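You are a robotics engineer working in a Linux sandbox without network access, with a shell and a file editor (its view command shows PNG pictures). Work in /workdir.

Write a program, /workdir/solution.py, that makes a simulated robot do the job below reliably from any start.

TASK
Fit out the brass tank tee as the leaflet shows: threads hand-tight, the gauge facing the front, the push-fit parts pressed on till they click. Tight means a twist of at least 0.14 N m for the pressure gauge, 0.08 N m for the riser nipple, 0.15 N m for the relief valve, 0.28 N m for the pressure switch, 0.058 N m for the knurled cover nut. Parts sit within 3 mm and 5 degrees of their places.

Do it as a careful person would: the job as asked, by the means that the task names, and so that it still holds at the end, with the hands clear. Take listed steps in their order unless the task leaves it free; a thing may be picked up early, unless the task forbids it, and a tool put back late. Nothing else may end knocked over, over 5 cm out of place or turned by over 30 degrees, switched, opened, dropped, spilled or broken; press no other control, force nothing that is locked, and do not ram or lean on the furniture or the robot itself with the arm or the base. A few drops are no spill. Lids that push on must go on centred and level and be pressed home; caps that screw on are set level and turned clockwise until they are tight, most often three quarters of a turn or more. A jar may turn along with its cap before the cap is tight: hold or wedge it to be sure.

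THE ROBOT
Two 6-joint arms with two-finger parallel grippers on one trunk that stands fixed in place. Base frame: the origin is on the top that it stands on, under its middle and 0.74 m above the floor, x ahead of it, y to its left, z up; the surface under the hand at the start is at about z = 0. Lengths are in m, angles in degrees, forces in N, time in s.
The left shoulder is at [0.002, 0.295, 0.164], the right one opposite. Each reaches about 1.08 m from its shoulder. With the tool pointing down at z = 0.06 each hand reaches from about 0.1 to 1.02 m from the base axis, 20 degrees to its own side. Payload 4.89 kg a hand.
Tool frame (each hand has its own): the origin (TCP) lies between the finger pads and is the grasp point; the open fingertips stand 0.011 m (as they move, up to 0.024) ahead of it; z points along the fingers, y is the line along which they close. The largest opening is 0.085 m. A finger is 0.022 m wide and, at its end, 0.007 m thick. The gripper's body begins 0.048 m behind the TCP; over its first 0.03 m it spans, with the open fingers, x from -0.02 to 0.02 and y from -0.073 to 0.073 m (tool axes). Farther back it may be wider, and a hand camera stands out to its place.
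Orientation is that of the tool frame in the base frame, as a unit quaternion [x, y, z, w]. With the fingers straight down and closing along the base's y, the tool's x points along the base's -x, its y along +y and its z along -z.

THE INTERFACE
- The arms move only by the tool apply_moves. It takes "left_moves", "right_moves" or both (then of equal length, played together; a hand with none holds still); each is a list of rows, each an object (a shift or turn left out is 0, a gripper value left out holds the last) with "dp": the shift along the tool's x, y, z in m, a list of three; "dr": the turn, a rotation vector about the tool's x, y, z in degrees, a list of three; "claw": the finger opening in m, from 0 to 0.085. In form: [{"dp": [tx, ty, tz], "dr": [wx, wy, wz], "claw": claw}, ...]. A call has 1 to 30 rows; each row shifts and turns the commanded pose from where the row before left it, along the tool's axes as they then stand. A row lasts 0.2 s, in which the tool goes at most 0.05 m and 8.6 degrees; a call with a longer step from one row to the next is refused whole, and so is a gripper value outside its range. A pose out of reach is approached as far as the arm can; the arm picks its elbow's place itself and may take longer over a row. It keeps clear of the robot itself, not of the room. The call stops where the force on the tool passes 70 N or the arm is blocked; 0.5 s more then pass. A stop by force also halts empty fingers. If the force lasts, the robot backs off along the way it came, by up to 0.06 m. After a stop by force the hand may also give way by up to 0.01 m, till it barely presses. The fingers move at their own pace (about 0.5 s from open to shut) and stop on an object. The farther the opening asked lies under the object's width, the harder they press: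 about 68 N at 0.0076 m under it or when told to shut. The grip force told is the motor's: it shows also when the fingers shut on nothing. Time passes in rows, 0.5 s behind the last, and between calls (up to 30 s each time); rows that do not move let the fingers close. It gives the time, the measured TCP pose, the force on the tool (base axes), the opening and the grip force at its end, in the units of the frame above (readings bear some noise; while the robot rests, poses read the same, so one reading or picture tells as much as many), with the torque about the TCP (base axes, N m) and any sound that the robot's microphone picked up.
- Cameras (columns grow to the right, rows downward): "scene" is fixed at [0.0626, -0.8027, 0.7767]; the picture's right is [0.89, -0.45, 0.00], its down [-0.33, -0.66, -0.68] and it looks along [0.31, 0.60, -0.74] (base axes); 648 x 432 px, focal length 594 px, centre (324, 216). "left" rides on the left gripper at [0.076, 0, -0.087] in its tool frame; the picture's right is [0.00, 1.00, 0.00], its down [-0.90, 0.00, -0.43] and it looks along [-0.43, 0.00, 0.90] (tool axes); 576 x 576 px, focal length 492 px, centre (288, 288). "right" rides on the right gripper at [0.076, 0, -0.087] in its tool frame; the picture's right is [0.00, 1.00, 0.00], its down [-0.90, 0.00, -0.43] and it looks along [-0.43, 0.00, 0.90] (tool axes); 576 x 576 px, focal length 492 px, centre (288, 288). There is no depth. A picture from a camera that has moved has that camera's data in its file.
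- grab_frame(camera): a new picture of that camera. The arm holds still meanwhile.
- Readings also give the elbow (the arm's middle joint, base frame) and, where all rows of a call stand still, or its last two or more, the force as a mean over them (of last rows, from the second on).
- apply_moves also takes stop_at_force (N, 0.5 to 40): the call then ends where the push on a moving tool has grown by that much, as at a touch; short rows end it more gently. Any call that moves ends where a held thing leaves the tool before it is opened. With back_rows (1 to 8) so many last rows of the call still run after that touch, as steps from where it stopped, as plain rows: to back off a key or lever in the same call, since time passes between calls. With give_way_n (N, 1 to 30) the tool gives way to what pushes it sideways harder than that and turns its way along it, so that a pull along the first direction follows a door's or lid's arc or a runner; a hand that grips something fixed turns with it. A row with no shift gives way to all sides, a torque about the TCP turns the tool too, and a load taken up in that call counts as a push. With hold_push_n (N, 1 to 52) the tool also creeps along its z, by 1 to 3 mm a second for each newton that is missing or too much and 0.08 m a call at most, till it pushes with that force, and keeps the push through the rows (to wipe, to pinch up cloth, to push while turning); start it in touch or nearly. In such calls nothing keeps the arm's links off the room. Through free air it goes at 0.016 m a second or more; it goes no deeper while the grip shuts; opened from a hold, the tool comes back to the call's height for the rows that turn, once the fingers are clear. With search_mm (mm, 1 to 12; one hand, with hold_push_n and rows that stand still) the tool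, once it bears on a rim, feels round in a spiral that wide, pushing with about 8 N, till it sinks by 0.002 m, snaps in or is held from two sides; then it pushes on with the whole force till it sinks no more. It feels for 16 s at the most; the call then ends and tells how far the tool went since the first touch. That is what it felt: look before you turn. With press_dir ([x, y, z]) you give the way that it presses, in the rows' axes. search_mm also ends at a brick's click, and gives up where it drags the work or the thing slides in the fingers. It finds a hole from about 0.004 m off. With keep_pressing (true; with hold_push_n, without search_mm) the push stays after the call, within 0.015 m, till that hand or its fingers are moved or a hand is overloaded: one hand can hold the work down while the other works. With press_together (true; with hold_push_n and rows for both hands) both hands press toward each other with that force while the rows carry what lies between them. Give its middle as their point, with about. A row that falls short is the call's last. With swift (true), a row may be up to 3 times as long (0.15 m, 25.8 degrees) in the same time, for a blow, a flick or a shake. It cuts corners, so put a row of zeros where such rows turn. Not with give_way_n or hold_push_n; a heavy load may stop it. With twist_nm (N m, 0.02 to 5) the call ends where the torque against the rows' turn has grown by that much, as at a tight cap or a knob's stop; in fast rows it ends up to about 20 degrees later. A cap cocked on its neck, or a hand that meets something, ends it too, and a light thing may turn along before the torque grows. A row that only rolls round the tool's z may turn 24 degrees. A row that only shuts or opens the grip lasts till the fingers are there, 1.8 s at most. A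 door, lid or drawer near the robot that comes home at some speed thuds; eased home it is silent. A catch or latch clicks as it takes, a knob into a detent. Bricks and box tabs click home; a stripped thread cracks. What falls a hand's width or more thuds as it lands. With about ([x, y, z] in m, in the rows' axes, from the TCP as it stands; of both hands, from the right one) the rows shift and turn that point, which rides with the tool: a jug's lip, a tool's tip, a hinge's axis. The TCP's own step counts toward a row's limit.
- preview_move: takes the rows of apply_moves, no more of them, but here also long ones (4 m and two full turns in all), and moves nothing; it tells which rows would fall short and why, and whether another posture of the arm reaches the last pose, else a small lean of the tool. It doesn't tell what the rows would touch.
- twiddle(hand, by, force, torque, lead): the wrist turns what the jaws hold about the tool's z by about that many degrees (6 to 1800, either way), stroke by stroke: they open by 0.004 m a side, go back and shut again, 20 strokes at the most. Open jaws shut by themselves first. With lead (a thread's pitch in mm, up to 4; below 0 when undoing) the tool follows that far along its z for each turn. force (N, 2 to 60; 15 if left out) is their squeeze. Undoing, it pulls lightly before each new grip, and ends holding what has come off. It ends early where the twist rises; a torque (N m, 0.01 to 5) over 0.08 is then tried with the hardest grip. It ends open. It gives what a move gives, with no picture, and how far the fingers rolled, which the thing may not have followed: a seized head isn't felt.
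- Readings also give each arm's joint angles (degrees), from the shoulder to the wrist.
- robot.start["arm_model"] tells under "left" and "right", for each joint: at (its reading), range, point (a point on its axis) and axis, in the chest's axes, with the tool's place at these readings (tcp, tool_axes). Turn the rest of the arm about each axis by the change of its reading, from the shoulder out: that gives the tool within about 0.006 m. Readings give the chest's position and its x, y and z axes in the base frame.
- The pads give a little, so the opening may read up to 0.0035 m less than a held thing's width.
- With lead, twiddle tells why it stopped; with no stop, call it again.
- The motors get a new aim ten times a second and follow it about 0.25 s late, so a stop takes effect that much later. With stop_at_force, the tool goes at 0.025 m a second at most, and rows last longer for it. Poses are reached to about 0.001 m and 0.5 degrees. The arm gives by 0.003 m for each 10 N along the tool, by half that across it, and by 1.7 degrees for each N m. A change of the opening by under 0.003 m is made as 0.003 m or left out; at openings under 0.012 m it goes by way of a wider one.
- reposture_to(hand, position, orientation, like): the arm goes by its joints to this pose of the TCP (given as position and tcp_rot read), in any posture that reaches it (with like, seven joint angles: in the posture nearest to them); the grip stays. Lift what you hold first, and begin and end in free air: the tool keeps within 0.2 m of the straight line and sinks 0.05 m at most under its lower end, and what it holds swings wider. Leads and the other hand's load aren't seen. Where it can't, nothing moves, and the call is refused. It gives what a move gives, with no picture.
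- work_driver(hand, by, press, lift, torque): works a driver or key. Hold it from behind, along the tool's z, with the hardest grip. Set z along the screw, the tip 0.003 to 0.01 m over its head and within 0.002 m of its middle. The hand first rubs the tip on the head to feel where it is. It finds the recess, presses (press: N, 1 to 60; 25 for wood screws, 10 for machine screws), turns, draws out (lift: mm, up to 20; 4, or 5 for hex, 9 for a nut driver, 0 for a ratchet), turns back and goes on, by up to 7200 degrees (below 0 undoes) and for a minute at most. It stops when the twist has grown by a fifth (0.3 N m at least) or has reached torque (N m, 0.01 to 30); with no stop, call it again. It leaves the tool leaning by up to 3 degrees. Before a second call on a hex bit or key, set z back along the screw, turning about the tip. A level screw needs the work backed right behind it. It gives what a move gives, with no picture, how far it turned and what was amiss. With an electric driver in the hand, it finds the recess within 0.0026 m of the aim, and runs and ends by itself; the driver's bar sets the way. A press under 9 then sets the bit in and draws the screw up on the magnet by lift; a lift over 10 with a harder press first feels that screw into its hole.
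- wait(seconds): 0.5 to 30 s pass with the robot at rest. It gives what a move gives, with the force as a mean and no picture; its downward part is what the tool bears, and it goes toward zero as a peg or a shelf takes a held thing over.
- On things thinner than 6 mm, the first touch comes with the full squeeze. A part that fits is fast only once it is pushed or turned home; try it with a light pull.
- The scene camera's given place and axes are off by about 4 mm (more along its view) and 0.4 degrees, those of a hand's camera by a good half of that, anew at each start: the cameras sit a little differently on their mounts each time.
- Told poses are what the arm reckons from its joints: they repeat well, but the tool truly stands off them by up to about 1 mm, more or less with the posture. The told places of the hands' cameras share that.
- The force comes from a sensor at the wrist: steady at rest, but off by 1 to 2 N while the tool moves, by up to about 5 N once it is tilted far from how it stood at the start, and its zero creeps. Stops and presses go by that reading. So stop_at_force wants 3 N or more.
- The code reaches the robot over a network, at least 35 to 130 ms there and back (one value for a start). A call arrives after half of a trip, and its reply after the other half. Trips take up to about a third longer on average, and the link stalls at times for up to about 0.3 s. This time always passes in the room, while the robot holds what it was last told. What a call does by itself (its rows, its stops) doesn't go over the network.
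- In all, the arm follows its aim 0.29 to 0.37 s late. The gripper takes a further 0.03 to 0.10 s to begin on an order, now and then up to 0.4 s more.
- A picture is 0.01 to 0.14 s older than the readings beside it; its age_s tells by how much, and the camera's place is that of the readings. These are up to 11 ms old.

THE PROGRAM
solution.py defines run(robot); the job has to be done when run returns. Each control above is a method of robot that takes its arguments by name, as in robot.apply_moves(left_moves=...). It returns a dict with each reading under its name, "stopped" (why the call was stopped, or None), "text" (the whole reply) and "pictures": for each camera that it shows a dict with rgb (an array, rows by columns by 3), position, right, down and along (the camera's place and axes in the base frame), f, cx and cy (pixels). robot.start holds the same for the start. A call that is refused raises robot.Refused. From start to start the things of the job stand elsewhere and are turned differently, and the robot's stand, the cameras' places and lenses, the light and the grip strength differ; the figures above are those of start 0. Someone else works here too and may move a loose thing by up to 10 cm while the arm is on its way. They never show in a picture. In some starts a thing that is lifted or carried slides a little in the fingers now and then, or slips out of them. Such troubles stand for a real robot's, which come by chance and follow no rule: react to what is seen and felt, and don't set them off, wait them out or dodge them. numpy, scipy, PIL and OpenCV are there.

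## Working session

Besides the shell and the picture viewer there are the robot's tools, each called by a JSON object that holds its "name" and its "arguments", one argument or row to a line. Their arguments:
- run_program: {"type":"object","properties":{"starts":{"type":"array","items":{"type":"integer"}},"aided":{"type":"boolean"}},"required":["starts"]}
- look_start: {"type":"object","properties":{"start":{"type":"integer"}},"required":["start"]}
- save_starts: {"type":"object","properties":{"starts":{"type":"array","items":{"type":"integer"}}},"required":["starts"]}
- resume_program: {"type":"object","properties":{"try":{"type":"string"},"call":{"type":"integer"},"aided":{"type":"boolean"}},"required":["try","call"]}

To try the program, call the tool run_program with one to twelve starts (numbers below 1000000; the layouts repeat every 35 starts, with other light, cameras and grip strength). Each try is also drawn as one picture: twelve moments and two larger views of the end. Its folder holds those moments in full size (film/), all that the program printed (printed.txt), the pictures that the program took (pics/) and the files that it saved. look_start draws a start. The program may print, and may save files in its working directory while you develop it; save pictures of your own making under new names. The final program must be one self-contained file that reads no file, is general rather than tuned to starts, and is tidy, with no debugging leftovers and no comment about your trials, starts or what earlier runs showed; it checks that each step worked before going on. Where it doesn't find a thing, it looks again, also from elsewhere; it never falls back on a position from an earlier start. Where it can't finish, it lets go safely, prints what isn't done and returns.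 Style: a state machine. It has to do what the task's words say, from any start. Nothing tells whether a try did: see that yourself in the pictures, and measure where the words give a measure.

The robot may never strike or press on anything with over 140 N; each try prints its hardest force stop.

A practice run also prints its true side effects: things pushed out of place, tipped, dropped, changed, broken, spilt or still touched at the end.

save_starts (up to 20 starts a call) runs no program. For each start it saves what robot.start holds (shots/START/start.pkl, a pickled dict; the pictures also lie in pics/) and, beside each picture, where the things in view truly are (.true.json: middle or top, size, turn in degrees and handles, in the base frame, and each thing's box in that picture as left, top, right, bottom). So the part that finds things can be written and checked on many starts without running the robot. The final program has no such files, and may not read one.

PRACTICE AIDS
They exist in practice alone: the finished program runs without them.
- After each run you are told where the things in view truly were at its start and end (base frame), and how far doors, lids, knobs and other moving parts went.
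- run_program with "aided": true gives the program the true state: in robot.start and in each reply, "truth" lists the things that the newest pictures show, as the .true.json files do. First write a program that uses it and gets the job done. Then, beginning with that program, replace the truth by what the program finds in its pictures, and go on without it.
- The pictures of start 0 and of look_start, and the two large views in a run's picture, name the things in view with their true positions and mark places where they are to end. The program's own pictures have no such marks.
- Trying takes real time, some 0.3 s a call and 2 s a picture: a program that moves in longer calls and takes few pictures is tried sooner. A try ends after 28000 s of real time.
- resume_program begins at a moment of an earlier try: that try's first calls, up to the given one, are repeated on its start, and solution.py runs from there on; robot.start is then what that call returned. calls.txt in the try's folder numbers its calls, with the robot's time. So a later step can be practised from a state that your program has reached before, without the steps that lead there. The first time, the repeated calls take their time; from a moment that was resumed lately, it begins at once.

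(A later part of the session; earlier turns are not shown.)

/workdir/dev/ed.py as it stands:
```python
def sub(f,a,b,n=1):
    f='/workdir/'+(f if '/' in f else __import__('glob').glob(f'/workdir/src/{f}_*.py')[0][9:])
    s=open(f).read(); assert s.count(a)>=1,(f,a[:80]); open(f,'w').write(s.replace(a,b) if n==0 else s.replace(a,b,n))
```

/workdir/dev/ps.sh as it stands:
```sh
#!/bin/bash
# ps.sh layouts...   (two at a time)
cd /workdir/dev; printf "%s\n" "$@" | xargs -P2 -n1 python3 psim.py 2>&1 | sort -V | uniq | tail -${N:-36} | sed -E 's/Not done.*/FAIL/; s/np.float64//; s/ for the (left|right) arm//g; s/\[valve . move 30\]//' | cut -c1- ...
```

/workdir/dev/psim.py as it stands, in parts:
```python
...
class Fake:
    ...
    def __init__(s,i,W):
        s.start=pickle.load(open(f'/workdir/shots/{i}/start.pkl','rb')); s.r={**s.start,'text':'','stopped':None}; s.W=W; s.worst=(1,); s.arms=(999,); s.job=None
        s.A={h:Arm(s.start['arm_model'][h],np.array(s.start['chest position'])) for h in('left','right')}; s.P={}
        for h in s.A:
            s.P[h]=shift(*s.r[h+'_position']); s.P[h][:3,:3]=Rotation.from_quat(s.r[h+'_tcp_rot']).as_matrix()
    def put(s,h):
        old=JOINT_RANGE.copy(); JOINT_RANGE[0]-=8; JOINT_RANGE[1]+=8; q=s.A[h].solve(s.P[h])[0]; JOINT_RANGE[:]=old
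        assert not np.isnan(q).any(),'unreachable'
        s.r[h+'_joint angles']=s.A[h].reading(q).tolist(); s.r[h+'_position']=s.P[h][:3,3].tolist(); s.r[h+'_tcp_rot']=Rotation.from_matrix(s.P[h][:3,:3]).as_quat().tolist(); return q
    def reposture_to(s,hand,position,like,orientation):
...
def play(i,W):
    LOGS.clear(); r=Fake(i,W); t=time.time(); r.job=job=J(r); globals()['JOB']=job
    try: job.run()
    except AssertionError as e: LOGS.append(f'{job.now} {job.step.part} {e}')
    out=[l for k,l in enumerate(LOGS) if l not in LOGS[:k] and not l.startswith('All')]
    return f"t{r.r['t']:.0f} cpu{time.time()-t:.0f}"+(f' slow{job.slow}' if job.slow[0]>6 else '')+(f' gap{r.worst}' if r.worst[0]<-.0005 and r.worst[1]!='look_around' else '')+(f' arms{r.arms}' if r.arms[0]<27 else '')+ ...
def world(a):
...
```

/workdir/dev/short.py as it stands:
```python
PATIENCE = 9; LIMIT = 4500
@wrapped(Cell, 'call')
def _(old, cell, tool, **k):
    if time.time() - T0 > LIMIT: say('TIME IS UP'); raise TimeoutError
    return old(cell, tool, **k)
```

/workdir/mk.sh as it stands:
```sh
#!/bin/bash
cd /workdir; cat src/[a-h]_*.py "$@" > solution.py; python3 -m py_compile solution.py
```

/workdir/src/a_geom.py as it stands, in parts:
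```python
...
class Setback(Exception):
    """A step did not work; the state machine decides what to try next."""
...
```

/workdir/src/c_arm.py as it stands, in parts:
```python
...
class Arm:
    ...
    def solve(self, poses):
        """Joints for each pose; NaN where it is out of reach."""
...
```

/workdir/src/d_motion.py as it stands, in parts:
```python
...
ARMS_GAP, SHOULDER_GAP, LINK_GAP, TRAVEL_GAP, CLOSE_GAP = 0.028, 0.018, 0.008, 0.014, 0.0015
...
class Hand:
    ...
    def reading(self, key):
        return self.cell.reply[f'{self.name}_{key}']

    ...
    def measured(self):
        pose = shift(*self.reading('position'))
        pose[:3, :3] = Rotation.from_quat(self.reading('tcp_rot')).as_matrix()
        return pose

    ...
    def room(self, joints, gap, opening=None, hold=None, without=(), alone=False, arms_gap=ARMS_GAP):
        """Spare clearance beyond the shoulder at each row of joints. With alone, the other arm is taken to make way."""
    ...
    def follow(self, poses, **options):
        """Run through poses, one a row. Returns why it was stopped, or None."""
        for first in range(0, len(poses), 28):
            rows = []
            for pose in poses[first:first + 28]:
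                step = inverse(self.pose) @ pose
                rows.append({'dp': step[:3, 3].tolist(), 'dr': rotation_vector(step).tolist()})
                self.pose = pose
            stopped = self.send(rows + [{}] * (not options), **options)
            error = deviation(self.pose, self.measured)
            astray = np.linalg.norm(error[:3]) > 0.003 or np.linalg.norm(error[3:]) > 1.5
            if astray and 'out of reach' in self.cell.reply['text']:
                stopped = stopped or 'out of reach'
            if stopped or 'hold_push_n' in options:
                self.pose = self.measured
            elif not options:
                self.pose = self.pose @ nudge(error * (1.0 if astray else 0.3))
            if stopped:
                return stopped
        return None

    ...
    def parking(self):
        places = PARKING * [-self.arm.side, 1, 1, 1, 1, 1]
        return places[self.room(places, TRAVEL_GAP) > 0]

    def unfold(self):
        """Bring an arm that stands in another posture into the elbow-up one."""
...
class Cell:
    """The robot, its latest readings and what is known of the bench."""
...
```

```bash
cd /workdir; grep -h '!!' runs/040*/log.txt | cut -c1-260; cd dev; python3 armchk.py 040_start38 040_start62 040_start75 | cut -c1-200
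```

```text
    !! ['left hand out of reach, approached as far as the arm can: row 2 (row 2: joint 1 at its end (1 is at the shoulder); short by 0.009 m and 1.0 degrees)'] [-170.0, -52.8, 0.0, 82.0, 37.8, 82.8, -18.2] [36.5, -39.7, 0.0, 74.9, 35.2, 90.2, 1.6] 0.0641
    !! ['left hand out of reach, approached as far as the arm can: row 2 (row 2: joint 1 at its end (1 is at the shoulder); short by 0.007 m and 3.0 degrees)'] [-170.1, -51.4, 0.0, 79.7, 36.0, 80.6, -28.0] [-4.7, -19.8, 0.0, 54.8, 34.8, 90.1, 0.5] 0.0641
    !! ['left hand out of reach, approached as far as the arm can: row 3 (row 3: joint 1 at its end (1 is at the shoulder); short by 0.01 m and 4.0 degrees)'] [-170.5, -51.0, 0.0, 77.7, 33.1, 79.2, -36.5] [34.3, -40.1, 0.0, 75.0, 34.8, 89.9, -0.8] 0.0641
    !! ['left hand out of reach, approached as far as the arm can: row 1 (row 1: joint 1 at its end (1 is at the shoulder); short by 0.011 m and 5.0 degrees)'] [-169.9, -50.9, 0.0, 78.0, 33.3, 79.2, -36.9] [41.5, -13.5, 0.0, 101.5, 88.1, 90.1, -8.8] 0.0641
    !! ['left hand out of reach, approached as far as the arm can: row 1 (row 1: joint 1 at its end (1 is at the shoulder); short by 0.013 m and 4.0 degrees)'] [-169.2, -50.9, 0.0, 78.6, 33.6, 78.7, -37.9] [41.4, -13.5, 0.0, 101.5, 88.1, 90.1, -8.7] 0.0521
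    !! ['left hand out of reach, approached as far as the arm can: row 1 (row 1: joint 1 at its end (1 is at the shoulder); short by 0.01 m and 4.0 degrees)'] [-169.0, -50.8, 0.0, 78.5, 33.5, 78.6, -38.7] [41.4, -13.5, 0.0, 101.6, 88.1, 90.1, -8.7] 0.0521
    !! ['left hand out of reach, approached as far as the arm can: row 1 (row 1: joint 1 at its end (1 is at the shoulder); short by 0.012 m and 1.0 degrees)'] [-170.6, -51.1, 0.0, 78.5, 32.8, 78.2, -40.2] [41.4, -13.5, 0.0, 101.6, 88.1, 90.1, -8.7] 0.0521
    !! ['left hand out of reach, approached as far as the arm can: row 1 (row 1: joint 1 at its end (1 is at the shoulder); short by 0.009 m and 4.0 degrees)'] [-170.7, -51.1, 0.0, 78.7, 32.5, 78.0, -41.9] [41.4, -13.5, 0.0, 101.6, 88.1, 90.1, -8.7] 0.0521
    !! ['left hand out of reach, approached as far as the arm can: row 1 (row 1: joint 1 at its end (1 is at the shoulder); short by 0.008 m and 4.0 degrees)'] [-170.4, -51.2, 0.0, 79.0, 32.8, 77.7, -42.7] [41.4, -13.5, 0.0, 101.6, 88.1, 90.1, -8.7] 0.0521
    !! ['left hand out of reach, approached as far as the arm can: row 1 (row 1: joint 1 at its end (1 is at the shoulder); short by 0.009 m and 1.0 degrees)'] [-170.7, -51.1, 0.0, 79.0, 32.6, 77.6, -43.0] [41.4, -13.5, 0.0, 101.6, 88.1, 90.1, -8.7] 0.0521
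    !! ['left hand out of reach, approached as far as the arm can: row 1 (row 1: joint 1 at its end (1 is at the shoulder); short by 0.009 m and 4.0 degrees)'] [-170.4, -51.0, 0.0, 79.3, 32.6, 77.4, -44.2] [41.3, -13.5, 0.0, 101.6, 88.1, 90.1, -8.8] 0.0521
    !! ['left hand out of reach, approached as far as the arm can: row 1 (row 1: joint 1 at its end (1 is at the shoulder); short by 0.009 m and 4.0 degrees)'] [-170.1, -51.1, 0.0, 79.5, 32.5, 77.3, -45.0] [41.4, -13.5, 0.0, 101.6, 88.1, 90.1, -8.7] 0.0521
    !! ['left hand out of reach, approached as far as the arm can: row 1 (row 1: joint 1 at its end (1 is at the shoulder); short by 0.008 m and 4.0 degrees)'] [-168.3, -51.0, 0.0, 80.1, 33.4, 77.0, -44.5] [41.4, -13.5, 0.0, 101.5, 88.1, 90.1, -8.7] 0.0521
    !! ["right hand out of reach, approached as far as the arm can: row 9 (row 9: the arm would meet the robot's body; short by 0.009 m and 3.0 degrees)"] [50.0, -6.0, 0.0, 130.0, 127.5, 80.7, 110.4] [-58.0, -45.1, 0.0, 149.3, 99.3, 98.6, 119.6] 0.0852
040_start38 left None 0.009 [-170.0, -52.8, 0.0, 82.0, 37.8, 82.8, -18.2]
     [(114, 'upper', 9), (144, 'upper', 0), (147, 'tool', 2)] [(60, 'tool', 'w1'), (75, 'w3', 'fore'), (88, 'tool', 'fore')] knuckle [0.206 0.401 0.763] tcp [0.101 0.58  0.541]
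040_start38 left None 0.007 [-170.1, -51.4, 0.0, 79.7, 36.0, 80.6, -28.0]
     [(115, 'upper', 9), (145, 'upper', 0), (145, 'tool', 2)] [(60, 'tool', 'w1'), (74, 'w3', 'fore'), (85, 'tool', 'fore')] knuckle [0.205 0.402 0.774] tcp [0.105 0.588 0.551]
040_start38 left None 0.01 [-170.5, -51.0, 0.0, 77.7, 33.1, 79.2, -36.5]
     [(115, 'upper', 9), (145, 'upper', 0), (147, 'tool', 2)] [(60, 'tool', 'w1'), (74, 'w3', 'fore'), (82, 'tool', 'fore')] knuckle [0.213 0.402 0.782] tcp [0.117 0.592 0.557]
040_start38 left None 0.011 [-169.9, -50.9, 0.0, 78.0, 33.3, 79.2, -36.9]
     [(115, 'upper', 9), (146, 'upper', 0), (148, 'tool', 2)] [(60, 'tool', 'w1'), (74, 'w3', 'fore'), (82, 'tool', 'fore')] knuckle [0.21  0.4   0.781] tcp [0.117 0.592 0.555]
040_start38 left None 0.013 [-169.2, -50.9, 0.0, 78.6, 33.6, 78.7, -37.9]
     [(115, 'upper', 9), (146, 'upper', 0), (150, 'tool', 2)] [(60, 'tool', 'w1'), (74, 'w3', 'fore'), (83, 'tool', 'fore')] knuckle [0.206 0.399 0.779] tcp [0.117 0.594 0.553]
040_start38 left None 0.01 [-169.0, -50.8, 0.0, 78.5, 33.5, 78.6, -38.7]
     [(115, 'upper', 9), (146, 'upper', 0), (150, 'tool', 2)] [(60, 'tool', 'w1'), (74, 'w3', 'fore'), (83, 'tool', 'fore')] knuckle [0.206 0.399 0.78 ] tcp [0.118 0.594 0.554]
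040_start38 left None 0.012 [-170.6, -51.1, 0.0, 78.5, 32.8, 78.2, -40.2]
     [(115, 'upper', 9), (145, 'upper', 0), (148, 'tool', 2)] [(60, 'tool', 'w1'), (74, 'w3', 'fore'), (83, 'tool', 'fore')] knuckle [0.209 0.402 0.779] tcp [0.118 0.596 0.552]
040_start38 left None 0.009 [-170.7, -51.1, 0.0, 78.7, 32.5, 78.0, -41.9]
     [(115, 'upper', 9), (145, 'upper', 0), (148, 'tool', 2)] [(60, 'tool', 'w1'), (74, 'w3', 'fore'), (83, 'tool', 'fore')] knuckle [0.208 0.403 0.778] tcp [0.118 0.597 0.551]
040_start38 left None 0.008 [-170.4, -51.2, 0.0, 79.0, 32.8, 77.7, -42.7]
     [(115, 'upper', 9), (145, 'upper', 0), (148, 'tool', 2)] [(60, 'tool', 'w1'), (73, 'w3', 'fore'), (83, 'tool', 'fore')] knuckle [0.207 0.402 0.777] tcp [0.118 0.598 0.55 ]
040_start38 left None 0.009 [-170.7, -51.1, 0.0, 79.0, 32.6, 77.6, -43.0]
     [(115, 'upper', 9), (145, 'upper', 0), (148, 'tool', 2)] [(60, 'tool', 'w1'), (73, 'w3', 'fore'), (83, 'tool', 'fore')] knuckle [0.206 0.403 0.777] tcp [0.118 0.599 0.55 ]
040_start38 left None 0.009 [-170.4, -51.0, 0.0, 79.3, 32.6, 77.4, -44.2]
     [(115, 'upper', 9), (145, 'upper', 0), (148, 'tool', 2)] [(60, 'tool', 'w1'), (73, 'w3', 'fore'), (84, 'tool', 'fore')] knuckle [0.203 0.403 0.777] tcp [0.118 0.6   0.549]
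040_start38 left None 0.009 [-170.1, -51.1, 0.0, 79.5, 32.5, 77.3, -45.0]
     [(115, 'upper', 9), (145, 'upper', 0), (149, 'tool', 2)] [(60, 'tool', 'w1'), (73, 'w3', 'fore'), (84, 'tool', 'fore')] knuckle [0.203 0.402 0.776] tcp [0.119 0.6   0.547]
040_start38 left None 0.008 [-168.3, -51.0, 0.0, 80.1, 33.4, 77.0, -44.5]
     [(115, 'upper', 9), (145, 'upper', 0), (149, 'tool', 2)] [(60, 'tool', 'w1'), (73, 'w3', 'fore'), (85, 'tool', 'fore')] knuckle [0.198 0.399 0.774] tcp [0.12  0.6   0.546]
040_start62 right robot's body 0.009 [-58.0, -45.1, 0.0, 149.3, 99.3, 98.6, 119.6]
     [(46, 'elbow', 6), (57, 'upper', 6), (96, 'fore', 6)] [(37, 'tool', 'sho'), (61, 'tool', 'w1'), (66, 'fore', 'col')] knuckle [ 0.108 -0.483  0.368] tcp [ 0.227 -0.502  0.121]
```

```bash
cd /workdir/dev; cat > e1.py <<'E'
from ed import sub
sub('c', '''    def forward(self, joints):''', '''    def reach(self, joints):
        """How far the wrist stands out ahead of the column; near zero the pan is ill-defined."""
        return np.sin(np.radians(np.cumsum(joints[:, 1:4] * [1, 1, -1] + [0, 0, 90], axis=1))) @ [self.upper, self.fore, self.wrist]

    def forward(self, joints):''')
sub('d', "- np.r_[padded[link > 1], 0.05]]\n", "- np.r_[padded[link > 1], 0.05], self.arm.reach(joints[valid])[:, None] - 0.11]\n")
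sub('d', """        for joints in self.parking[:20]:
            if np.abs(self.arm.solve(self.measured)[0] - self.joints).max() < 5:
                return
            pose""", """        def folded():
            return self.arm.reach(self.joints[None])[0] < 0.06 or self.joints[2] < 0 or abs(self.joints[4]) > 90

        def spare(joints):
            return min(self.room(np.linspace(self.joints, joints, 20), TRAVEL_GAP)[-12:].min(), 0.02)

        for joints in sorted(self.parking[:20], key=spare, reverse=True) if folded() else ():
            if not folded():
                return
            pose""")
E
grep -n "def unfold" -A14 ../src/d_motion.py; python3 - <<'E'
import sys,pickle; sys.argv=sys.argv[:1]
from psim import *
for i in range(35):
    r=Fake(i,{}); cell=Cell(r)
    for h in cell.hands:
        q=h.joints; s=h.arm.solve(h.measured)[0]
        if not np.abs(s-q).max()<5: print(i,h.name,q.round(),s.round(),h.measured[:3,3].round(2))
E
```

```text
195:    def unfold(self):
196-        """Bring an arm that stands in another posture into the elbow-up one."""
197-        for joints in self.parking[:20]:
198-            if np.abs(self.arm.solve(self.measured)[0] - self.joints).max() < 5:
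199-                return
200-            pose = self.arm.forward(joints)[0][0]
201-            with suppress(Setback):
202-                self.cell.call('reposture_to', hand=self.name, position=pose[:3, 3].tolist(), like=self.arm.reading(joints).tolist(),
203-                               orientation=Rotation.from_matrix(pose[:3, :3]).as_quat().tolist())
204-                self.pose = self.measured
205-
206-    def park(self, places=None):
207-        for goal in islice(filter(self.can_pan, self.parking if places is None else places), 8):
208-            legs = self.route(goal)
209-            if legs is not None:
3 right [154. -77.  94.  17.   0. 154.] [-94. -39. 108.  69.   0. -94.] [ 0.18 -0.63  0.39]
```

```bash
cd /workdir/dev; cat > e1.py <<'E'
from ed import sub
sub('c', '''    def forward(self, joints):''', '''    def reach(self, joints):
        """How far the wrist stands out ahead of the column; near zero the pan is ill-defined."""
        return np.sin(np.radians(np.cumsum(joints[..., 1:4] * [1, 1, -1] + [0, 0, 90], axis=-1))) @ [self.upper, self.fore, self.wrist]

    def forward(self, joints):''')
sub('d', "- np.r_[padded[link > 1], 0.05]]\n", "- np.r_[padded[link > 1], 0.05], self.arm.reach(joints[valid, None]) - 0.11]\n")
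sub('d', """            if np.abs(self.arm.solve(self.measured)[0] - self.joints).max() < 5:
                return
""", """            if self.arm.reach(self.joints) > 0.06 and self.joints[2] > 3 and abs(self.joints[4]) < 88:
                return
""")
sub('d', """            if stopped:
                raise Setback(f'the {self.name} arm did not get there""", """            if stopped:
                self.unfold()
                raise Setback(f'the {self.name} arm did not get there""")
sub('dev/psim.py', "        s.r[h+'_joint angles']=s.A[h].reading(q)", "        s.jump=max(s.jump,(round(np.abs(q-s.A[h].joints(s.r[h+'_joint angles'])).max()),s.job and s.job.now)) if s.job and s.job.now!='look_around' else s.jump\n        s.r[h+'_joint angles']=s.A[h].reading(q)")
sub('dev/psim.py', "s.arms=(999,);", "s.arms=(999,); s.jump=(0,);")
sub('dev/psim.py', """+' '+' '.join(out)""", """+(f' jump{r.jump}' if r.jump[0]>24 else '')+' '+' '.join(out)""")
E
python3 e1.py; time N=60 W=200 timeout 570 ./ps.sh $(seq 0 34) 2>&1 | sed 's/\[valve . move 0\]/V0/; s/\[valve . move [0-9]*\]/V/g; s/\[[a-z]* . [123]0\]//g' | grep 'slow\|arms\|:\|shove\|move\|jump\|Err'
```

```text
3 t470 cpu33 slow(8, 'pick') arms(25, 'set_down', 'valve') 
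4 t510 cpu31 slow(9, 'pick') [cover r shove [-0.03  0.1 ]] V  
5 t490 cpu23 slow(7, 'carry')   V0 
17 t476 cpu17 [cover r move 20] V0 
20 t491 cpu46 slow(23, 'carry') V 
26 t497 cpu27 slow(8, 'pick')   
29 t466 cpu21 [valve r shove [ 0.   -0.05]] 
30 t517 cpu45 slow(21, 'carry')   V0  
real	5m53.171s
user	11m0.908s
sys	0m31.489s
```

```bash
cd /workdir; ./mk.sh dev/spy.py dev/short.py
```

```text
(no output)
```

{"name": "run_program", "arguments": {
  "starts": [73,214,63,44,90,65],
  "aided": true
}}

```text
start 73: the program ran to its end; ended at 1326 s after 551 calls; force stops 0; side effects: none; picture: runs/041_start73/film.png
truly, at the start (base frame, m): switch cover middle [0.364, -0.559, 0.026], turned 104.0 degrees; pressure gauge middle [0.216, 0.19, 0.067], turned -90.0 degrees; relief valve middle [0.373, 0.19, 0.067], turned -90.0 degrees; riser nipple middle [0.296, 0.19, 0.057], turned -90.0 degrees; pressure switch middle [0.246, -0.39, 0.064], turned -90.0 degrees; knurled cover nut middle [0.294, -0.568, 0.008], turned -20.0 degrees; push-fit ball valve middle [0.428, 0.099, 0.019], turned 14.0 degrees; blue pipe stub middle [0.361, -0.39, 0.061], turned -90.0 degrees; push-fit end cap middle [0.274, 0.302, 0.016], turned -54.0 degrees; leaflet middle [0.571, -0.216, 0.133], turned -72.0 degrees
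truly, at the end (base frame, m): switch cover middle [0.266, -0.06, 0.218], turned -87.0 degrees; pressure gauge middle [0.266, 0.025, 0.11], turned -90.0 degrees; relief valve middle [0.263, -0.145, 0.109], turned -90.0 degrees; riser nipple middle [0.266, -0.06, 0.122], turned -134.0 degrees; pressure switch middle [0.266, -0.06, 0.208], turned -87.0 degrees; knurled cover nut middle [0.266, -0.06, 0.252], turned 125.0 degrees; push-fit ball valve middle [0.258, -0.225, 0.124], turned -90.0 degrees; leaflet middle [0.571, -0.216, 0.133], turned -72.0 degrees
All parts are fitted.

start 214: the program ran to its end; ended at 1983 s after 755 calls; force stops 0; side effects: none; picture: runs/041_start214/film.png
truly, at the start (base frame, m): switch cover middle [0.182, -0.363, 0.026], turned 130.0 degrees; relief valve middle [0.423, 0.14, 0.067], turned -90.0 degrees; riser nipple middle [0.346, 0.14, 0.057], turned -90.0 degrees; pressure switch middle [0.296, -0.44, 0.064], turned -90.0 degrees; knurled cover nut middle [0.309, -0.693, 0.008], turned -55.0 degrees; push-fit ball valve middle [0.141, 0.256, 0.019], turned 77.0 degrees; blue pipe stub middle [0.411, -0.44, 0.061], turned -90.0 degrees; leaflet middle [0.518, -0.123, 0.133], turned -86.0 degrees
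truly, at the end (base frame, m): switch cover middle [0.316, -0.11, 0.218], turned 90.0 degrees; pressure gauge middle [0.317, -0.025, 0.11], turned -90.0 degrees; relief valve middle [0.313, -0.195, 0.109], turned -89.0 degrees; riser nipple middle [0.316, -0.11, 0.122], turned -135.0 degrees; pressure switch middle [0.316, -0.11, 0.208], turned 90.0 degrees; knurled cover nut middle [0.316, -0.11, 0.252], turned 153.0 degrees; push-fit ball valve middle [0.308, -0.275, 0.124], turned -90.0 degrees; blue pipe stub middle [0.316, -0.275, 0.195], turned -44.0 degrees; push-fit end cap middle [0.316, -0.275, 0.241], turned -46.0 degrees
knurled cover nut: it does not sit right in the fingers
knurled cover nut: it does not sit right in the fingers
knurled cover nut: the nut slipped out of the fingers
ball valve: the valve slipped out of the fingers
ball valve: the valve slipped out of the fingers
ball valve: the valve is no longer where it was
end cap: the cap is no longer where it was
All parts are fitted.

start 63: the program ran to its end; ended at 1434 s after 569 calls; force stops 0; side effects: tt cover on the floor; picture: runs/041_start63/film.png
truly, at the start (base frame, m): switch cover middle [0.002, -0.28, 0.026], turned 166.0 degrees; pressure gauge middle [0.217, 0.19, 0.067], turned -90.0 degrees; relief valve middle [0.373, 0.19, 0.067], turned -90.0 degrees; riser nipple middle [0.296, 0.19, 0.057], turned -90.0 degrees; pressure switch middle [0.246, -0.39, 0.064], turned -90.0 degrees; push-fit ball valve middle [0.334, 0.28, 0.019], turned -11.0 degrees; blue pipe stub middle [0.361, -0.39, 0.061], turned -90.0 degrees; push-fit end cap middle [0.383, 0.288, 0.016], turned 10.0 degrees; leaflet middle [0.569, 0.012, 0.133], turned -87.0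 degrees
truly, at the end (base frame, m): pressure gauge middle [0.267, 0.025, 0.11], turned -90.0 degrees; relief valve middle [0.263, -0.145, 0.109], turned -90.0 degrees; pressure switch middle [0.266, -0.06, 0.208], turned -88.0 degrees; knurled cover nut middle [0.477, -0.314, 0.008], turned 83.0 degrees; push-fit ball valve middle [0.334, 0.28, 0.019], turned -11.0 degrees; blue pipe stub middle [0.361, -0.39, 0.061], turned -90.0 degrees; push-fit end cap middle [0.383, 0.288, 0.016], turned 10.0 degrees
switch cover: the fingers did not get it
switch cover: the cover slipped out of the fingers
switch cover: the fingers did not get it
switch cover: the cover slipped out of the fingers
switch cover: it was not found
Not done: switch cover, knurled cover nut, ball valve, blue pipe, end cap

start 44: the program ran to its end; ended at 1172 s after 456 calls; force stops 0; side effects: none; picture: runs/041_start44/film.png
truly, at the start (base frame, m): switch cover middle [0.489, -0.531, 0.026], turned -117.0 degrees; pressure gauge middle [0.267, 0.19, 0.067], turned -90.0 degrees; relief valve middle [0.423, 0.19, 0.067], turned -90.0 degrees; riser nipple middle [0.346, 0.19, 0.057], turned -90.0 degrees; pressure switch middle [0.296, -0.39, 0.064], turned -90.0 degrees; push-fit ball valve middle [0.394, 0.105, 0.019], turned -162.0 degrees; blue pipe stub middle [0.411, -0.39, 0.061], turned -90.0 degrees; push-fit end cap middle [0.093, 0.015, 0.016], turned 22.0 degrees; leaflet middle [0.572, -0.094, 0.133], turned -94.0 degrees
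truly, at the end (base frame, m): switch cover middle [0.369, -0.493, 0.026], turned 68.0 degrees; pressure gauge middle [0.317, 0.025, 0.11], turned -90.0 degrees; relief valve middle [0.313, -0.145, 0.109], turned -90.0 degrees; riser nipple middle [0.316, -0.06, 0.122], turned -135.0 degrees; pressure switch middle [0.316, -0.06, 0.208], turned 90.0 degrees; knurled cover nut middle [0.188, -0.314, 0.008], turned -122.0 degrees; push-fit ball valve middle [0.394, 0.105, 0.019], turned -162.0 degrees; blue pipe stub middle [0.411, -0.39, 0.061], turned -90.0 degrees; push-fit end cap middle [0.093, 0.015, 0.016], turned 22.0 degrees
pressure gauge: it does not sit in its place
switch cover: the cover slipped out of the fingers
switch cover: the fingers did not get it
switch cover: the fingers did not get it
switch cover: the fingers did not get it
switch cover: the fingers did not get it
switch cover: the fingers did not get it
switch cover: the fingers did not get it
switch cover: the fingers met something
Not done: switch cover, knurled cover nut, ball valve, blue pipe, end cap

start 90: the program ran to its end; ended at 1348 s after 562 calls; force stops 0; side effects: none; picture: runs/041_start90/film.png
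truly, at the start (base frame, m): switch cover middle [0.372, -0.519, 0.026], turned 28.0 degrees; pressure gauge middle [0.216, 0.19, 0.067], turned -90.0 degrees; relief valve middle [0.373, 0.19, 0.067], turned -90.0 degrees; riser nipple middle [0.296, 0.19, 0.057], turned -90.0 degrees; pressure switch middle [0.246, -0.39, 0.064], turned -90.0 degrees; knurled cover nut middle [0.175, -0.301, 0.008], turned -82.0 degrees; blue pipe stub middle [0.361, -0.39, 0.061], turned -90.0 degrees; leaflet middle [0.565, -0.191, 0.133], turned -72.0 degrees
truly, at the end (base frame, m): switch cover middle [0.266, -0.06, 0.218], turned 91.0 degrees; pressure gauge middle [0.266, 0.025, 0.11], turned -90.0 degrees; relief valve middle [0.263, -0.145, 0.109], turned -90.0 degrees; riser nipple middle [0.266, -0.06, 0.122], turned -135.0 degrees; pressure switch middle [0.266, -0.06, 0.208], turned -88.0 degrees; knurled cover nut middle [0.266, -0.06, 0.252], turned -33.0 degrees; push-fit ball valve middle [0.258, -0.225, 0.124], turned -91.0 degrees; blue pipe stub middle [0.266, -0.225, 0.195], turned -44.0 degrees; push-fit end cap middle [0.266, -0.225, 0.241], turned -150.0 degrees; leaflet middle [0.565, -0.191, 0.133], turned -72.0 degrees
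pressure gauge: it does not sit in its place
All parts are fitted.

start 65: the program ran to its end; ended at 1389 s after 600 calls; force stops 0; side effects: none; picture: runs/041_start65/film.png
truly, at the start (base frame, m): switch cover middle [0.229, -0.571, 0.026], turned -97.0 degrees; pressure gauge middle [0.216, 0.19, 0.067], turned -90.0 degrees; relief valve middle [0.373, 0.19, 0.067], turned -90.0 degrees; riser nipple middle [0.296, 0.19, 0.057], turned -90.0 degrees; pressure switch middle [0.246, -0.39, 0.064], turned -90.0 degrees; knurled cover nut middle [0.3, -0.468, 0.008], turned -54.0 degrees; push-fit ball valve middle [-0.011, 0.149, 0.019], turned 148.0 degrees; blue pipe stub middle [0.361, -0.39, 0.061], turned -90.0 degrees; push-fit end cap middle [0.394, 0.1, 0.016], turned -9.0 degrees; leaflet middle [0.585, -0.002, 0.133], turned -100.0 degrees
truly, at the end (base frame, m): switch cover middle [0.265, -0.059, 0.218], turned 92.0 degrees; push-fit ball valve middle [0.258, -0.225, 0.124], turned -90.0 degrees; blue pipe stub middle [0.266, -0.225, 0.195], turned -42.0 degrees; push-fit end cap middle [0.266, -0.225, 0.241], turned -1.0 degrees
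pressure gauge: the right arm did not get there: stopped in row 2 (right hand): the arm was blocked (upper arm on something outside); the commanded pose is now the measured one
ball valve: the valve slipped out of the fingers
All parts are fitted.
```

```bash
cd /workdir; ls runs | tail -12; cat lg.sh; wc -l src/*.py
```

```text
039_start57
039_start64
039_start74
040_start38
040_start62
040_start75
041_start214
041_start44
041_start63
041_start65
041_start73
041_start90
#!/bin/bash
# lg.sh RUN FROM_PATTERN LINES
sed -n "/$2/,\$p" /workdir/runs/$1/log.txt | grep -v "^    see" | head -${3:-40} | sed -E "s/the force on the tool changed by as much ?/STOPF/; s/the torque grew by the amount asked; the ?/STOPT/; s/\{'stop_at_force': ([0-9]+)\}/f\1/; s/\{'twist_nm': ([0-9.]+)\}/t\1/; s/, /,/g; s/ +/ /g; s/up\[ ?-?0\. -?0\. 1\. ?\]//; s/the (left|right) tool went since the first touch//; s/'//g" | cut -c1-${4:-200}
  230 src/a_geom.py
  116 src/b_parts.py
  102 src/c_arm.py
  282 src/d_motion.py
  273 src/e_vision.py
  158 src/f_plan.py
  174 src/g_find.py
  339 src/h_job.py
 1674 total
```

```bash
cd /workdir; cat src/h_job.py
```

```text
# ---------------------------------------------------------------- the job

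PATIENCE = 14      # fresh starts with one part after which the job is given up
HOVER = 0.07       # height over its goal to which a part is brought
ROLL_END = 166     # the wrist turns this far either way
PRESS_OPENING = {'valve': 0.019, 'pipe': 0.011, 'cap': 0.0}
# How far a part may sit off its planned place in the tool frame, when gripped and once it has slid.
GRIPPED = (0.002, 0.0003, 0.0007, 0.1, 0.1, 0.1)
SLID = (0.005, 0.0003, 0.006, 0.5, 8, 0.3)


class Job:
    """The state machine. Each state returns the next; a Setback leads to recover."""

    def __init__(self, robot):
        self.cell, self.steps, self.tries = Cell(robot), list(STEPS), Counter()
        self.album = [Picture(hand, robot.start['pictures'][hand.name]) for hand in self.cell.hands]
        self.plan, self.surveyed = None, False
        self.tried = []    # hands and tool poses with which the part has been tried
        self.unloaded = 0  # the torque reading with open fingers

    @property
    def step(self):
        return self.steps[0]

    @property
    def thing(self):
        return self.cell.things[self.step.part]

    @property
    def seat(self):
        return self.cell.things[self.step.base].pose @ shift(*self.step.seat)

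    @property
    def hand(self):
        return self.plan.hand

    @property
    def held(self):
        return self.hand.measured @ self.thing.hold

    @property
    def height(self):
        return self.held[2, 3] - self.plan.goal[2, 3]

    @property
    def lag(self):
        """The clockwise turn, from -15 degrees on, that brings the held part round to its heading."""
        return (heading(self.held) - heading(self.plan.goal) + 15) % (self.step.repeat or 360) - 15

    def run(self):
        state = self.look_around
        while state:
            try:
                state = state()
            except Setback as setback:
                print(f'{self.step.title}: {setback}')
                self.tries[self.step.part] += 1
                state = self.recover if self.tries[self.step.part] < PATIENCE + 3 else self.finish

    # ------------------------------------------------------------ states

    def look_around(self):
        for hand in self.cell.hands:
            hand.grip(0.085)
            hand.unfold()
            hand.park()
        survey(self.cell, self.album)
        self.surveyed = True
        for thing in sorted(self.cell.things.values(), key=lambda thing: -thing.shape.size):
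            if thing.pose is None:
                with suppress(Setback):
                    locate(self.cell, thing, usual_rests(self.cell, thing), album=self.album, distances=[0.52])
        return self.find

    def find(self):
        self.plan, thing = None, self.thing
        if self.tries[self.step.part] >= PATIENCE:
            return self.finish
        fell_on = thing.fell is not None and np.linalg.norm(thing.fell[:2] - self.seat[:2, 3]) < 0.03
        if thing.sure or locate(self.cell, thing, usual_rests(self.cell, thing), likely=[shift(z=0.004) @ self.seat] * bool(fell_on)):
            return self.choose_grip
        self.tries[self.step.part] += 2
        thing.fell = self.cell.things['tee'].pose[:3, 3] + self.cell.dice.normal(size=3) * [0.1, 0.3, 0]
        raise Setback('it was not found')

    def choose_grip(self):
        """Take the part so that it can be fitted; failing that, so that it can first be moved to a free spot."""
        for plan in chain(fitting_plans(self.cell, self.step, self.seat), moving_plans(self.cell, self.step), shoving_plans(self.cell, self.step)):
            errors = [deviation(pose, self.thing.pose @ plan.grip) for hand, pose in self.tried if hand is plan.hand]
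            shifts, turns = np.linalg.norm(np.reshape(errors, (-1, 2, 3)), axis=2).T
            if ((shifts > 0.006) | (turns > 25)).all() and not (plan.width and (shifts < 0.04).sum() >= 3):
                self.plan = plan
                return self.pick if plan.width else self.shove
        self.thing.sure, self.tried = False, []
        raise Setback('no grip reaches it')

    def pick(self):
        hand, thing, plan = self.hand, self.thing, self.plan
        planned = thing.pose @ plan.grip
        self.tried.append((hand, planned))
        hand.grip(plan.opening)
        hand.travel(planned @ shift(z=-APPROACH), [planned])
        for _ in range(2):
            track(self.cell, thing, hand)
            error = deviation(planned, thing.pose @ plan.grip)
            if np.linalg.norm(error[:3]) > 0.006 or np.linalg.norm(error[3:]) > 10:
                raise Setback('it has moved')
            stopped = hand.line(thing.pose @ plan.grip, 0.005, stop_at_force=8)
            short = deviation(hand.pose, thing.pose @ plan.grip)[:3]
            if stopped and np.linalg.norm(short) > 0.007:
                thing.sure = False
                raise Setback(f'the fingers did not get round it: {stopped}')
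            if stopped:
                break
        self.take(shift(z=short[2]) @ inverse(plan.grip), plan.width)
        if self.lift(12):
            return self.carry
        if not plan.final or np.linalg.norm(thing.pose[:3, 3] - plan.goal[:3, 3]) > 0.01:
            raise Setback('it is stuck')
        return self.tighten if self.step.joint == 'thread' else self.release

    def shove(self):
        hand, thing, start = self.hand, self.thing, self.thing.pose @ self.plan.grip
        self.tried.append((hand, start))
        hand.park()
        hand.grip(0)
        hand.travel(start @ shift(z=-APPROACH), [start, self.plan.goal @ self.plan.grip])
        thing.sure = False
        if hand.line(start, 0.005, stop_at_force=6) or hand.line(self.plan.goal @ self.plan.grip, 0.005, stop_at_force=8):
            raise Setback('the fingers met something')
        thing.pose, thing.fell = self.plan.goal, self.plan.goal[:3, 3]
        hand.withdraw()
        hand.grip(0.085)
        self.tries[self.step.part] += 1
        return self.find

    def carry(self):
        """Bring the part over its goal, and see how it sits in the fingers."""
        hand, thing, shape = self.hand, self.thing, self.thing.shape
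        tool = self.plan.goal @ inverse(thing.hold)
        hand.travel(shift(z=HOVER) @ tool, [shift(z=up) @ tool @ turn(Z, roll) for up, roll in product((0, HOVER), range(0, 360, 45))])
        picture, others = Picture(hand), self.cell.scenery()
        spin = [0, 0, 0, 0, 0, 8 * (shape.sided and self.plan.final)]
        fits = [refit(shape, shift(z=-sunk) @ self.held, picture, others, np.add(spread, spin), slack, hand.measured)
                for sunk, spread, slack in ((0, GRIPPED, 0.003), (0, SLID, 0.008), (0.007, SLID, 0.008))]
        pose = fits[np.argmax([picture.likeness(shape, pose, others) + 0.08 * (pose is fits[0]) for pose in fits])]
        if self.plan.final and not picture.confirms(shape, pose, others):
            raise Setback('it does not sit right in the fingers')
        thing.hold = inverse(hand.measured) @ pose
        hand.line(shift(z=0.05) @ self.plan.goal @ inverse(thing.hold), 0.01)
        if not self.plan.final:
            return self.set_down
        return self.start_thread if self.step.joint == 'thread' else self.slide_on

    def set_down(self):
        self.lower()
        if self.height > 0.006:
            self.push(5, True)
        self.let_go(self.plan.goal)
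        self.hand.withdraw()
        track(self.cell, self.thing, self.hand)
        self.tries[self.step.part] += 1
        return self.find

    def slide_on(self):
        """Lower the part over what takes it, and feel round for the way on if it bears on the rim."""
        self.hand.clicked = False
        self.lower()
        if self.height > (0.012 if self.step.joint == 'push' else 0.003):
            self.push(15 if self.step.joint == 'push' else 8, True)
        if self.height > 0.012:
            raise Setback('it does not go on')
        return self.press if self.step.joint == 'push' else self.release

    def start_thread(self):
        """Press the part into the mouth of its thread, give it a first twist and try it with a pull; search if it comes free."""
        hand, step = self.hand, self.step
        entry = shift(z=0.028) @ self.plan.goal @ inverse(self.thing.hold)
        for search in (False, True):
            hand.line(entry, 0.015)
            self.push(8, search)
            if self.height < 0.02 and not self.turn_part(14, 2, 0.3) and not self.lift(18):
                self.thing.hold = inverse(hand.pose) @ shift(z=step.turns * step.pitch - self.height) @ self.held
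                self.thing.pose = self.held
                return self.tighten
        raise Setback('its thread did not catch')

    def tighten(self):
        """Turn stroke by stroke, slowly wherever the thread may end; from a stop on, by degrees till the twist stays up."""
        hand, step = self.hand, self.step
        foot, creeping = self.regrip(self.held[:2, 3], 1), 0
        for _ in range(120):
            if hand.joints[5] > ROLL_END - 4:
                self.regrip(foot, 1)
            if creeping:
                self.turn_part(3 if step.part == 'nut' else 0.6, 3, 1.0)
                creeping -= 1
            else:
                lag = self.lag + (step.repeat or 360) * (self.lag < -10)
                degrees, stride = (360, 5) if step.part == 'nut' else (lag + 13, 1.2) if lag < 27 else (lag - 22, 8)
                creeping = 20 * bool(self.turn_part(min(ROLL_END - hand.joints[5], degrees), stride, 0.7 * step.twist))
                foot = foot + 0.00008 * np.clip(hand.reading('ft_force')[:2], -10, 10)
            if hand.reading('moment')[2] - self.unloaded > step.twist * (1.35 if step.repeat and self.lag > 2.5 else 1):
                return self.unscrew if step.repeat == 360 and abs(self.lag) > 4 else self.release
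        raise Setback('it did not come tight')

    def unscrew(self):
        """Take out a part that has come tight facing the wrong way, so that it can be started anew."""
        foot = self.held[:2, 3]
        for _ in range(2 * self.step.turns):
            self.regrip(foot, -1)
            self.turn_part(-ROLL_END - self.hand.joints[5], 3, 1.5 * self.step.twist)
            if self.lift(25):
                self.tries[self.step.part] += 1
                return self.carry if self.tries[self.step.part] < PATIENCE else self.recover
        raise Setback('it does not come out again')

    def press(self):
        """Let go and push on the part's top with the fingertips till it clicks."""
        hand, goal, opening = self.hand, self.plan.goal, PRESS_OPENING[self.step.part]
        top = self.thing.shape.corners[:, 2].max()
        tool = shift(*self.held[:2, 3], goal[2, 3]) @ grasp(top + fingertip(opening), heading(hand.pose))
        self.let_go(goal)
        hand.line(shift(z=0.014) @ tool)
        hand.grip(opening)
        hand.line(shift(z=-0.006) @ tool, 0.002, stop_at_force=4)
        for force in (25, 38, 50, 52):
            if not hand.clicked:
                hand.follow([hand.pose] * 8, hold_push_n=force)
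        hand.line(shift(z=0.02) @ tool)
        if not hand.clicked:
            raise Setback('it did not click')
        return self.release

    def release(self):
        self.let_go(self.plan.goal)
        self.hand.line(shift(z=0.075) @ self.hand.pose, 0.02)
        return self.check

    def check(self):
        track(self.cell, self.thing, self.hand)
        if np.linalg.norm(self.thing.pose[:3, 3] - self.plan.goal[:3, 3]) > 0.004:
            raise Setback('it does not sit in its place')
        self.thing.pose = shift(*self.plan.goal[:3, 3]) @ turn(Z, heading(self.thing.pose))
        self.steps.pop(0)
        self.tried = []
        return self.find if self.steps else self.finish

    def recover(self):
        """Leave a held part where it is fast; else, by turns, try again with it or take it back. Then draw the hand away."""
        tries = self.tries[self.step.part]
        if self.plan and self.hand.load:
            if self.hand.pose[2, 3] < self.plan.goal[2, 3] + self.step.hold + 0.06 and not self.lift(20):
                self.let_go(self.held)
            else:
                if tries % 2 == 0 or tries >= PATIENCE:
                    self.plan.goal, self.plan.final = self.thing.pose, False
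                return self.carry
        if self.plan:
            self.hand.grip(max(self.plan.opening, self.hand.opening + 0.012 * (self.hand.reading('grasp_force') > 5)))
            if min(np.linalg.norm((self.hand.pose - place)[:3, 3]) for place in (self.thing.pose, self.plan.goal)) < 0.15:
                self.hand.withdraw()
        if self.surveyed:
            return self.find
        return self.look_around if tries < 3 else self.finish

    def finish(self):
        for hand in self.cell.hands:
            with suppress(Setback):
                if hand.load:
                    hand.line(shift(z=-hand.pose[2, 3]) @ hand.pose, 0.005, stop_at_force=4)
                    self.let_go(self.held)
                    hand.withdraw()
                hand.park()
        print('Not done: ' + ', '.join(step.title for step in self.steps) if self.steps else 'All parts are fitted.')

    # ------------------------------------------------------------ what the states do with the hand

    def take(self, hold, width):
        self.hand.grip(0)
        if abs(self.hand.opening - width) > 0.004:
            self.thing.sure = False
            raise Setback('the fingers did not get it')
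        self.thing.hold, self.hand.load = hold, self.thing

    def let_go(self, pose):
        self.thing.pose, self.thing.hold, self.hand.load = pose, None, None
        self.hand.grip(opened(self.plan.width))

    def lift(self, force):
        """Raise the held part, gently at first. Returns False if it holds fast against that force."""
        if self.hand.line(shift(z=0.012) @ self.hand.pose, 0.002, stop_at_force=force):
            return False
        self.hand.line(shift(z=0.06) @ self.hand.pose, 0.02)
        return True

    def lower(self):
        """Feel the held part down onto its goal."""
        tool = self.plan.goal @ inverse(self.thing.hold)
        stopped = self.hand.line(shift(z=-0.012) @ tool, 0.0025, stop_at_force=4) or 'it met nothing'
        if 'force' not in stopped:
            raise Setback(f'it did not come down on its place: {stopped}')

    def push(self, force, search):
        """Press the held part straight down, with or without feeling round for the way in."""
        options = {'hold_push_n': force, 'press_dir': (-self.hand.pose[2, :3]).tolist(), **({'search_mm': 4} if search else {})}
        self.hand.follow([self.hand.pose] * (3 if search else 16), **options)

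    def turn_part(self, degrees, stride, twist):
        """Turn the held part clockwise along its thread, till the torque has grown by twist. Returns why it was stopped, or None."""
        axis, tool = self.hand.pose @ self.thing.hold, inverse(self.thing.hold)
        angles = np.linspace(0, degrees, int(np.ceil(abs(degrees) / stride)) + 1)[1:]
        poses = [axis @ shift(z=-self.step.pitch * angle / 360) @ turn(Z, -angle) @ tool for angle in angles]
        return self.hand.follow(poses, twist_nm=max(twist, 0.1))

    def regrip(self, foot, sense):
        """Open, roll the wrist back against the sense of turning to where the part can be held again, and shut on its axis."""
        hand, step = self.hand, self.step
        rise = np.clip((hand.pose @ self.thing.hold - self.plan.goal)[2, 3], 0, step.turns * step.pitch)
        part = shift(*foot, self.plan.goal[2, 3] + rise) @ turn(Z, heading(self.held))
        yaw = min(step.jaws or range(0, 360, 2), key=lambda yaw: abs(wrap(heading(part) + yaw - heading(hand.pose))))
        back = sense * hand.joints[5] + ROLL_END
        back = sense * (back - back % (360 // len(step.jaws) if step.jaws else 1))
        lift = 0.032 * (step.part == 'switch')
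        self.thing.pose, self.thing.hold, hand.load = part, None, None
        hand.grip(0.07 if step.jaws == FLATS else step.width + 0.014)
        hand.line(shift(z=lift) @ part @ grasp(step.hold, yaw))
        hand.follow([shift(z=lift) @ part @ grasp(step.hold, yaw + angle) for angle in np.linspace(0, back, int(abs(back) / 20) + 2)[1:]])
        hand.line(part @ grasp(step.hold, yaw + back))
        self.unloaded = hand.reading('moment')[2]
        self.take(inverse(grasp(step.hold, yaw + back)), step.width)
        return foot


def run(robot):
    Job(robot).run()
```

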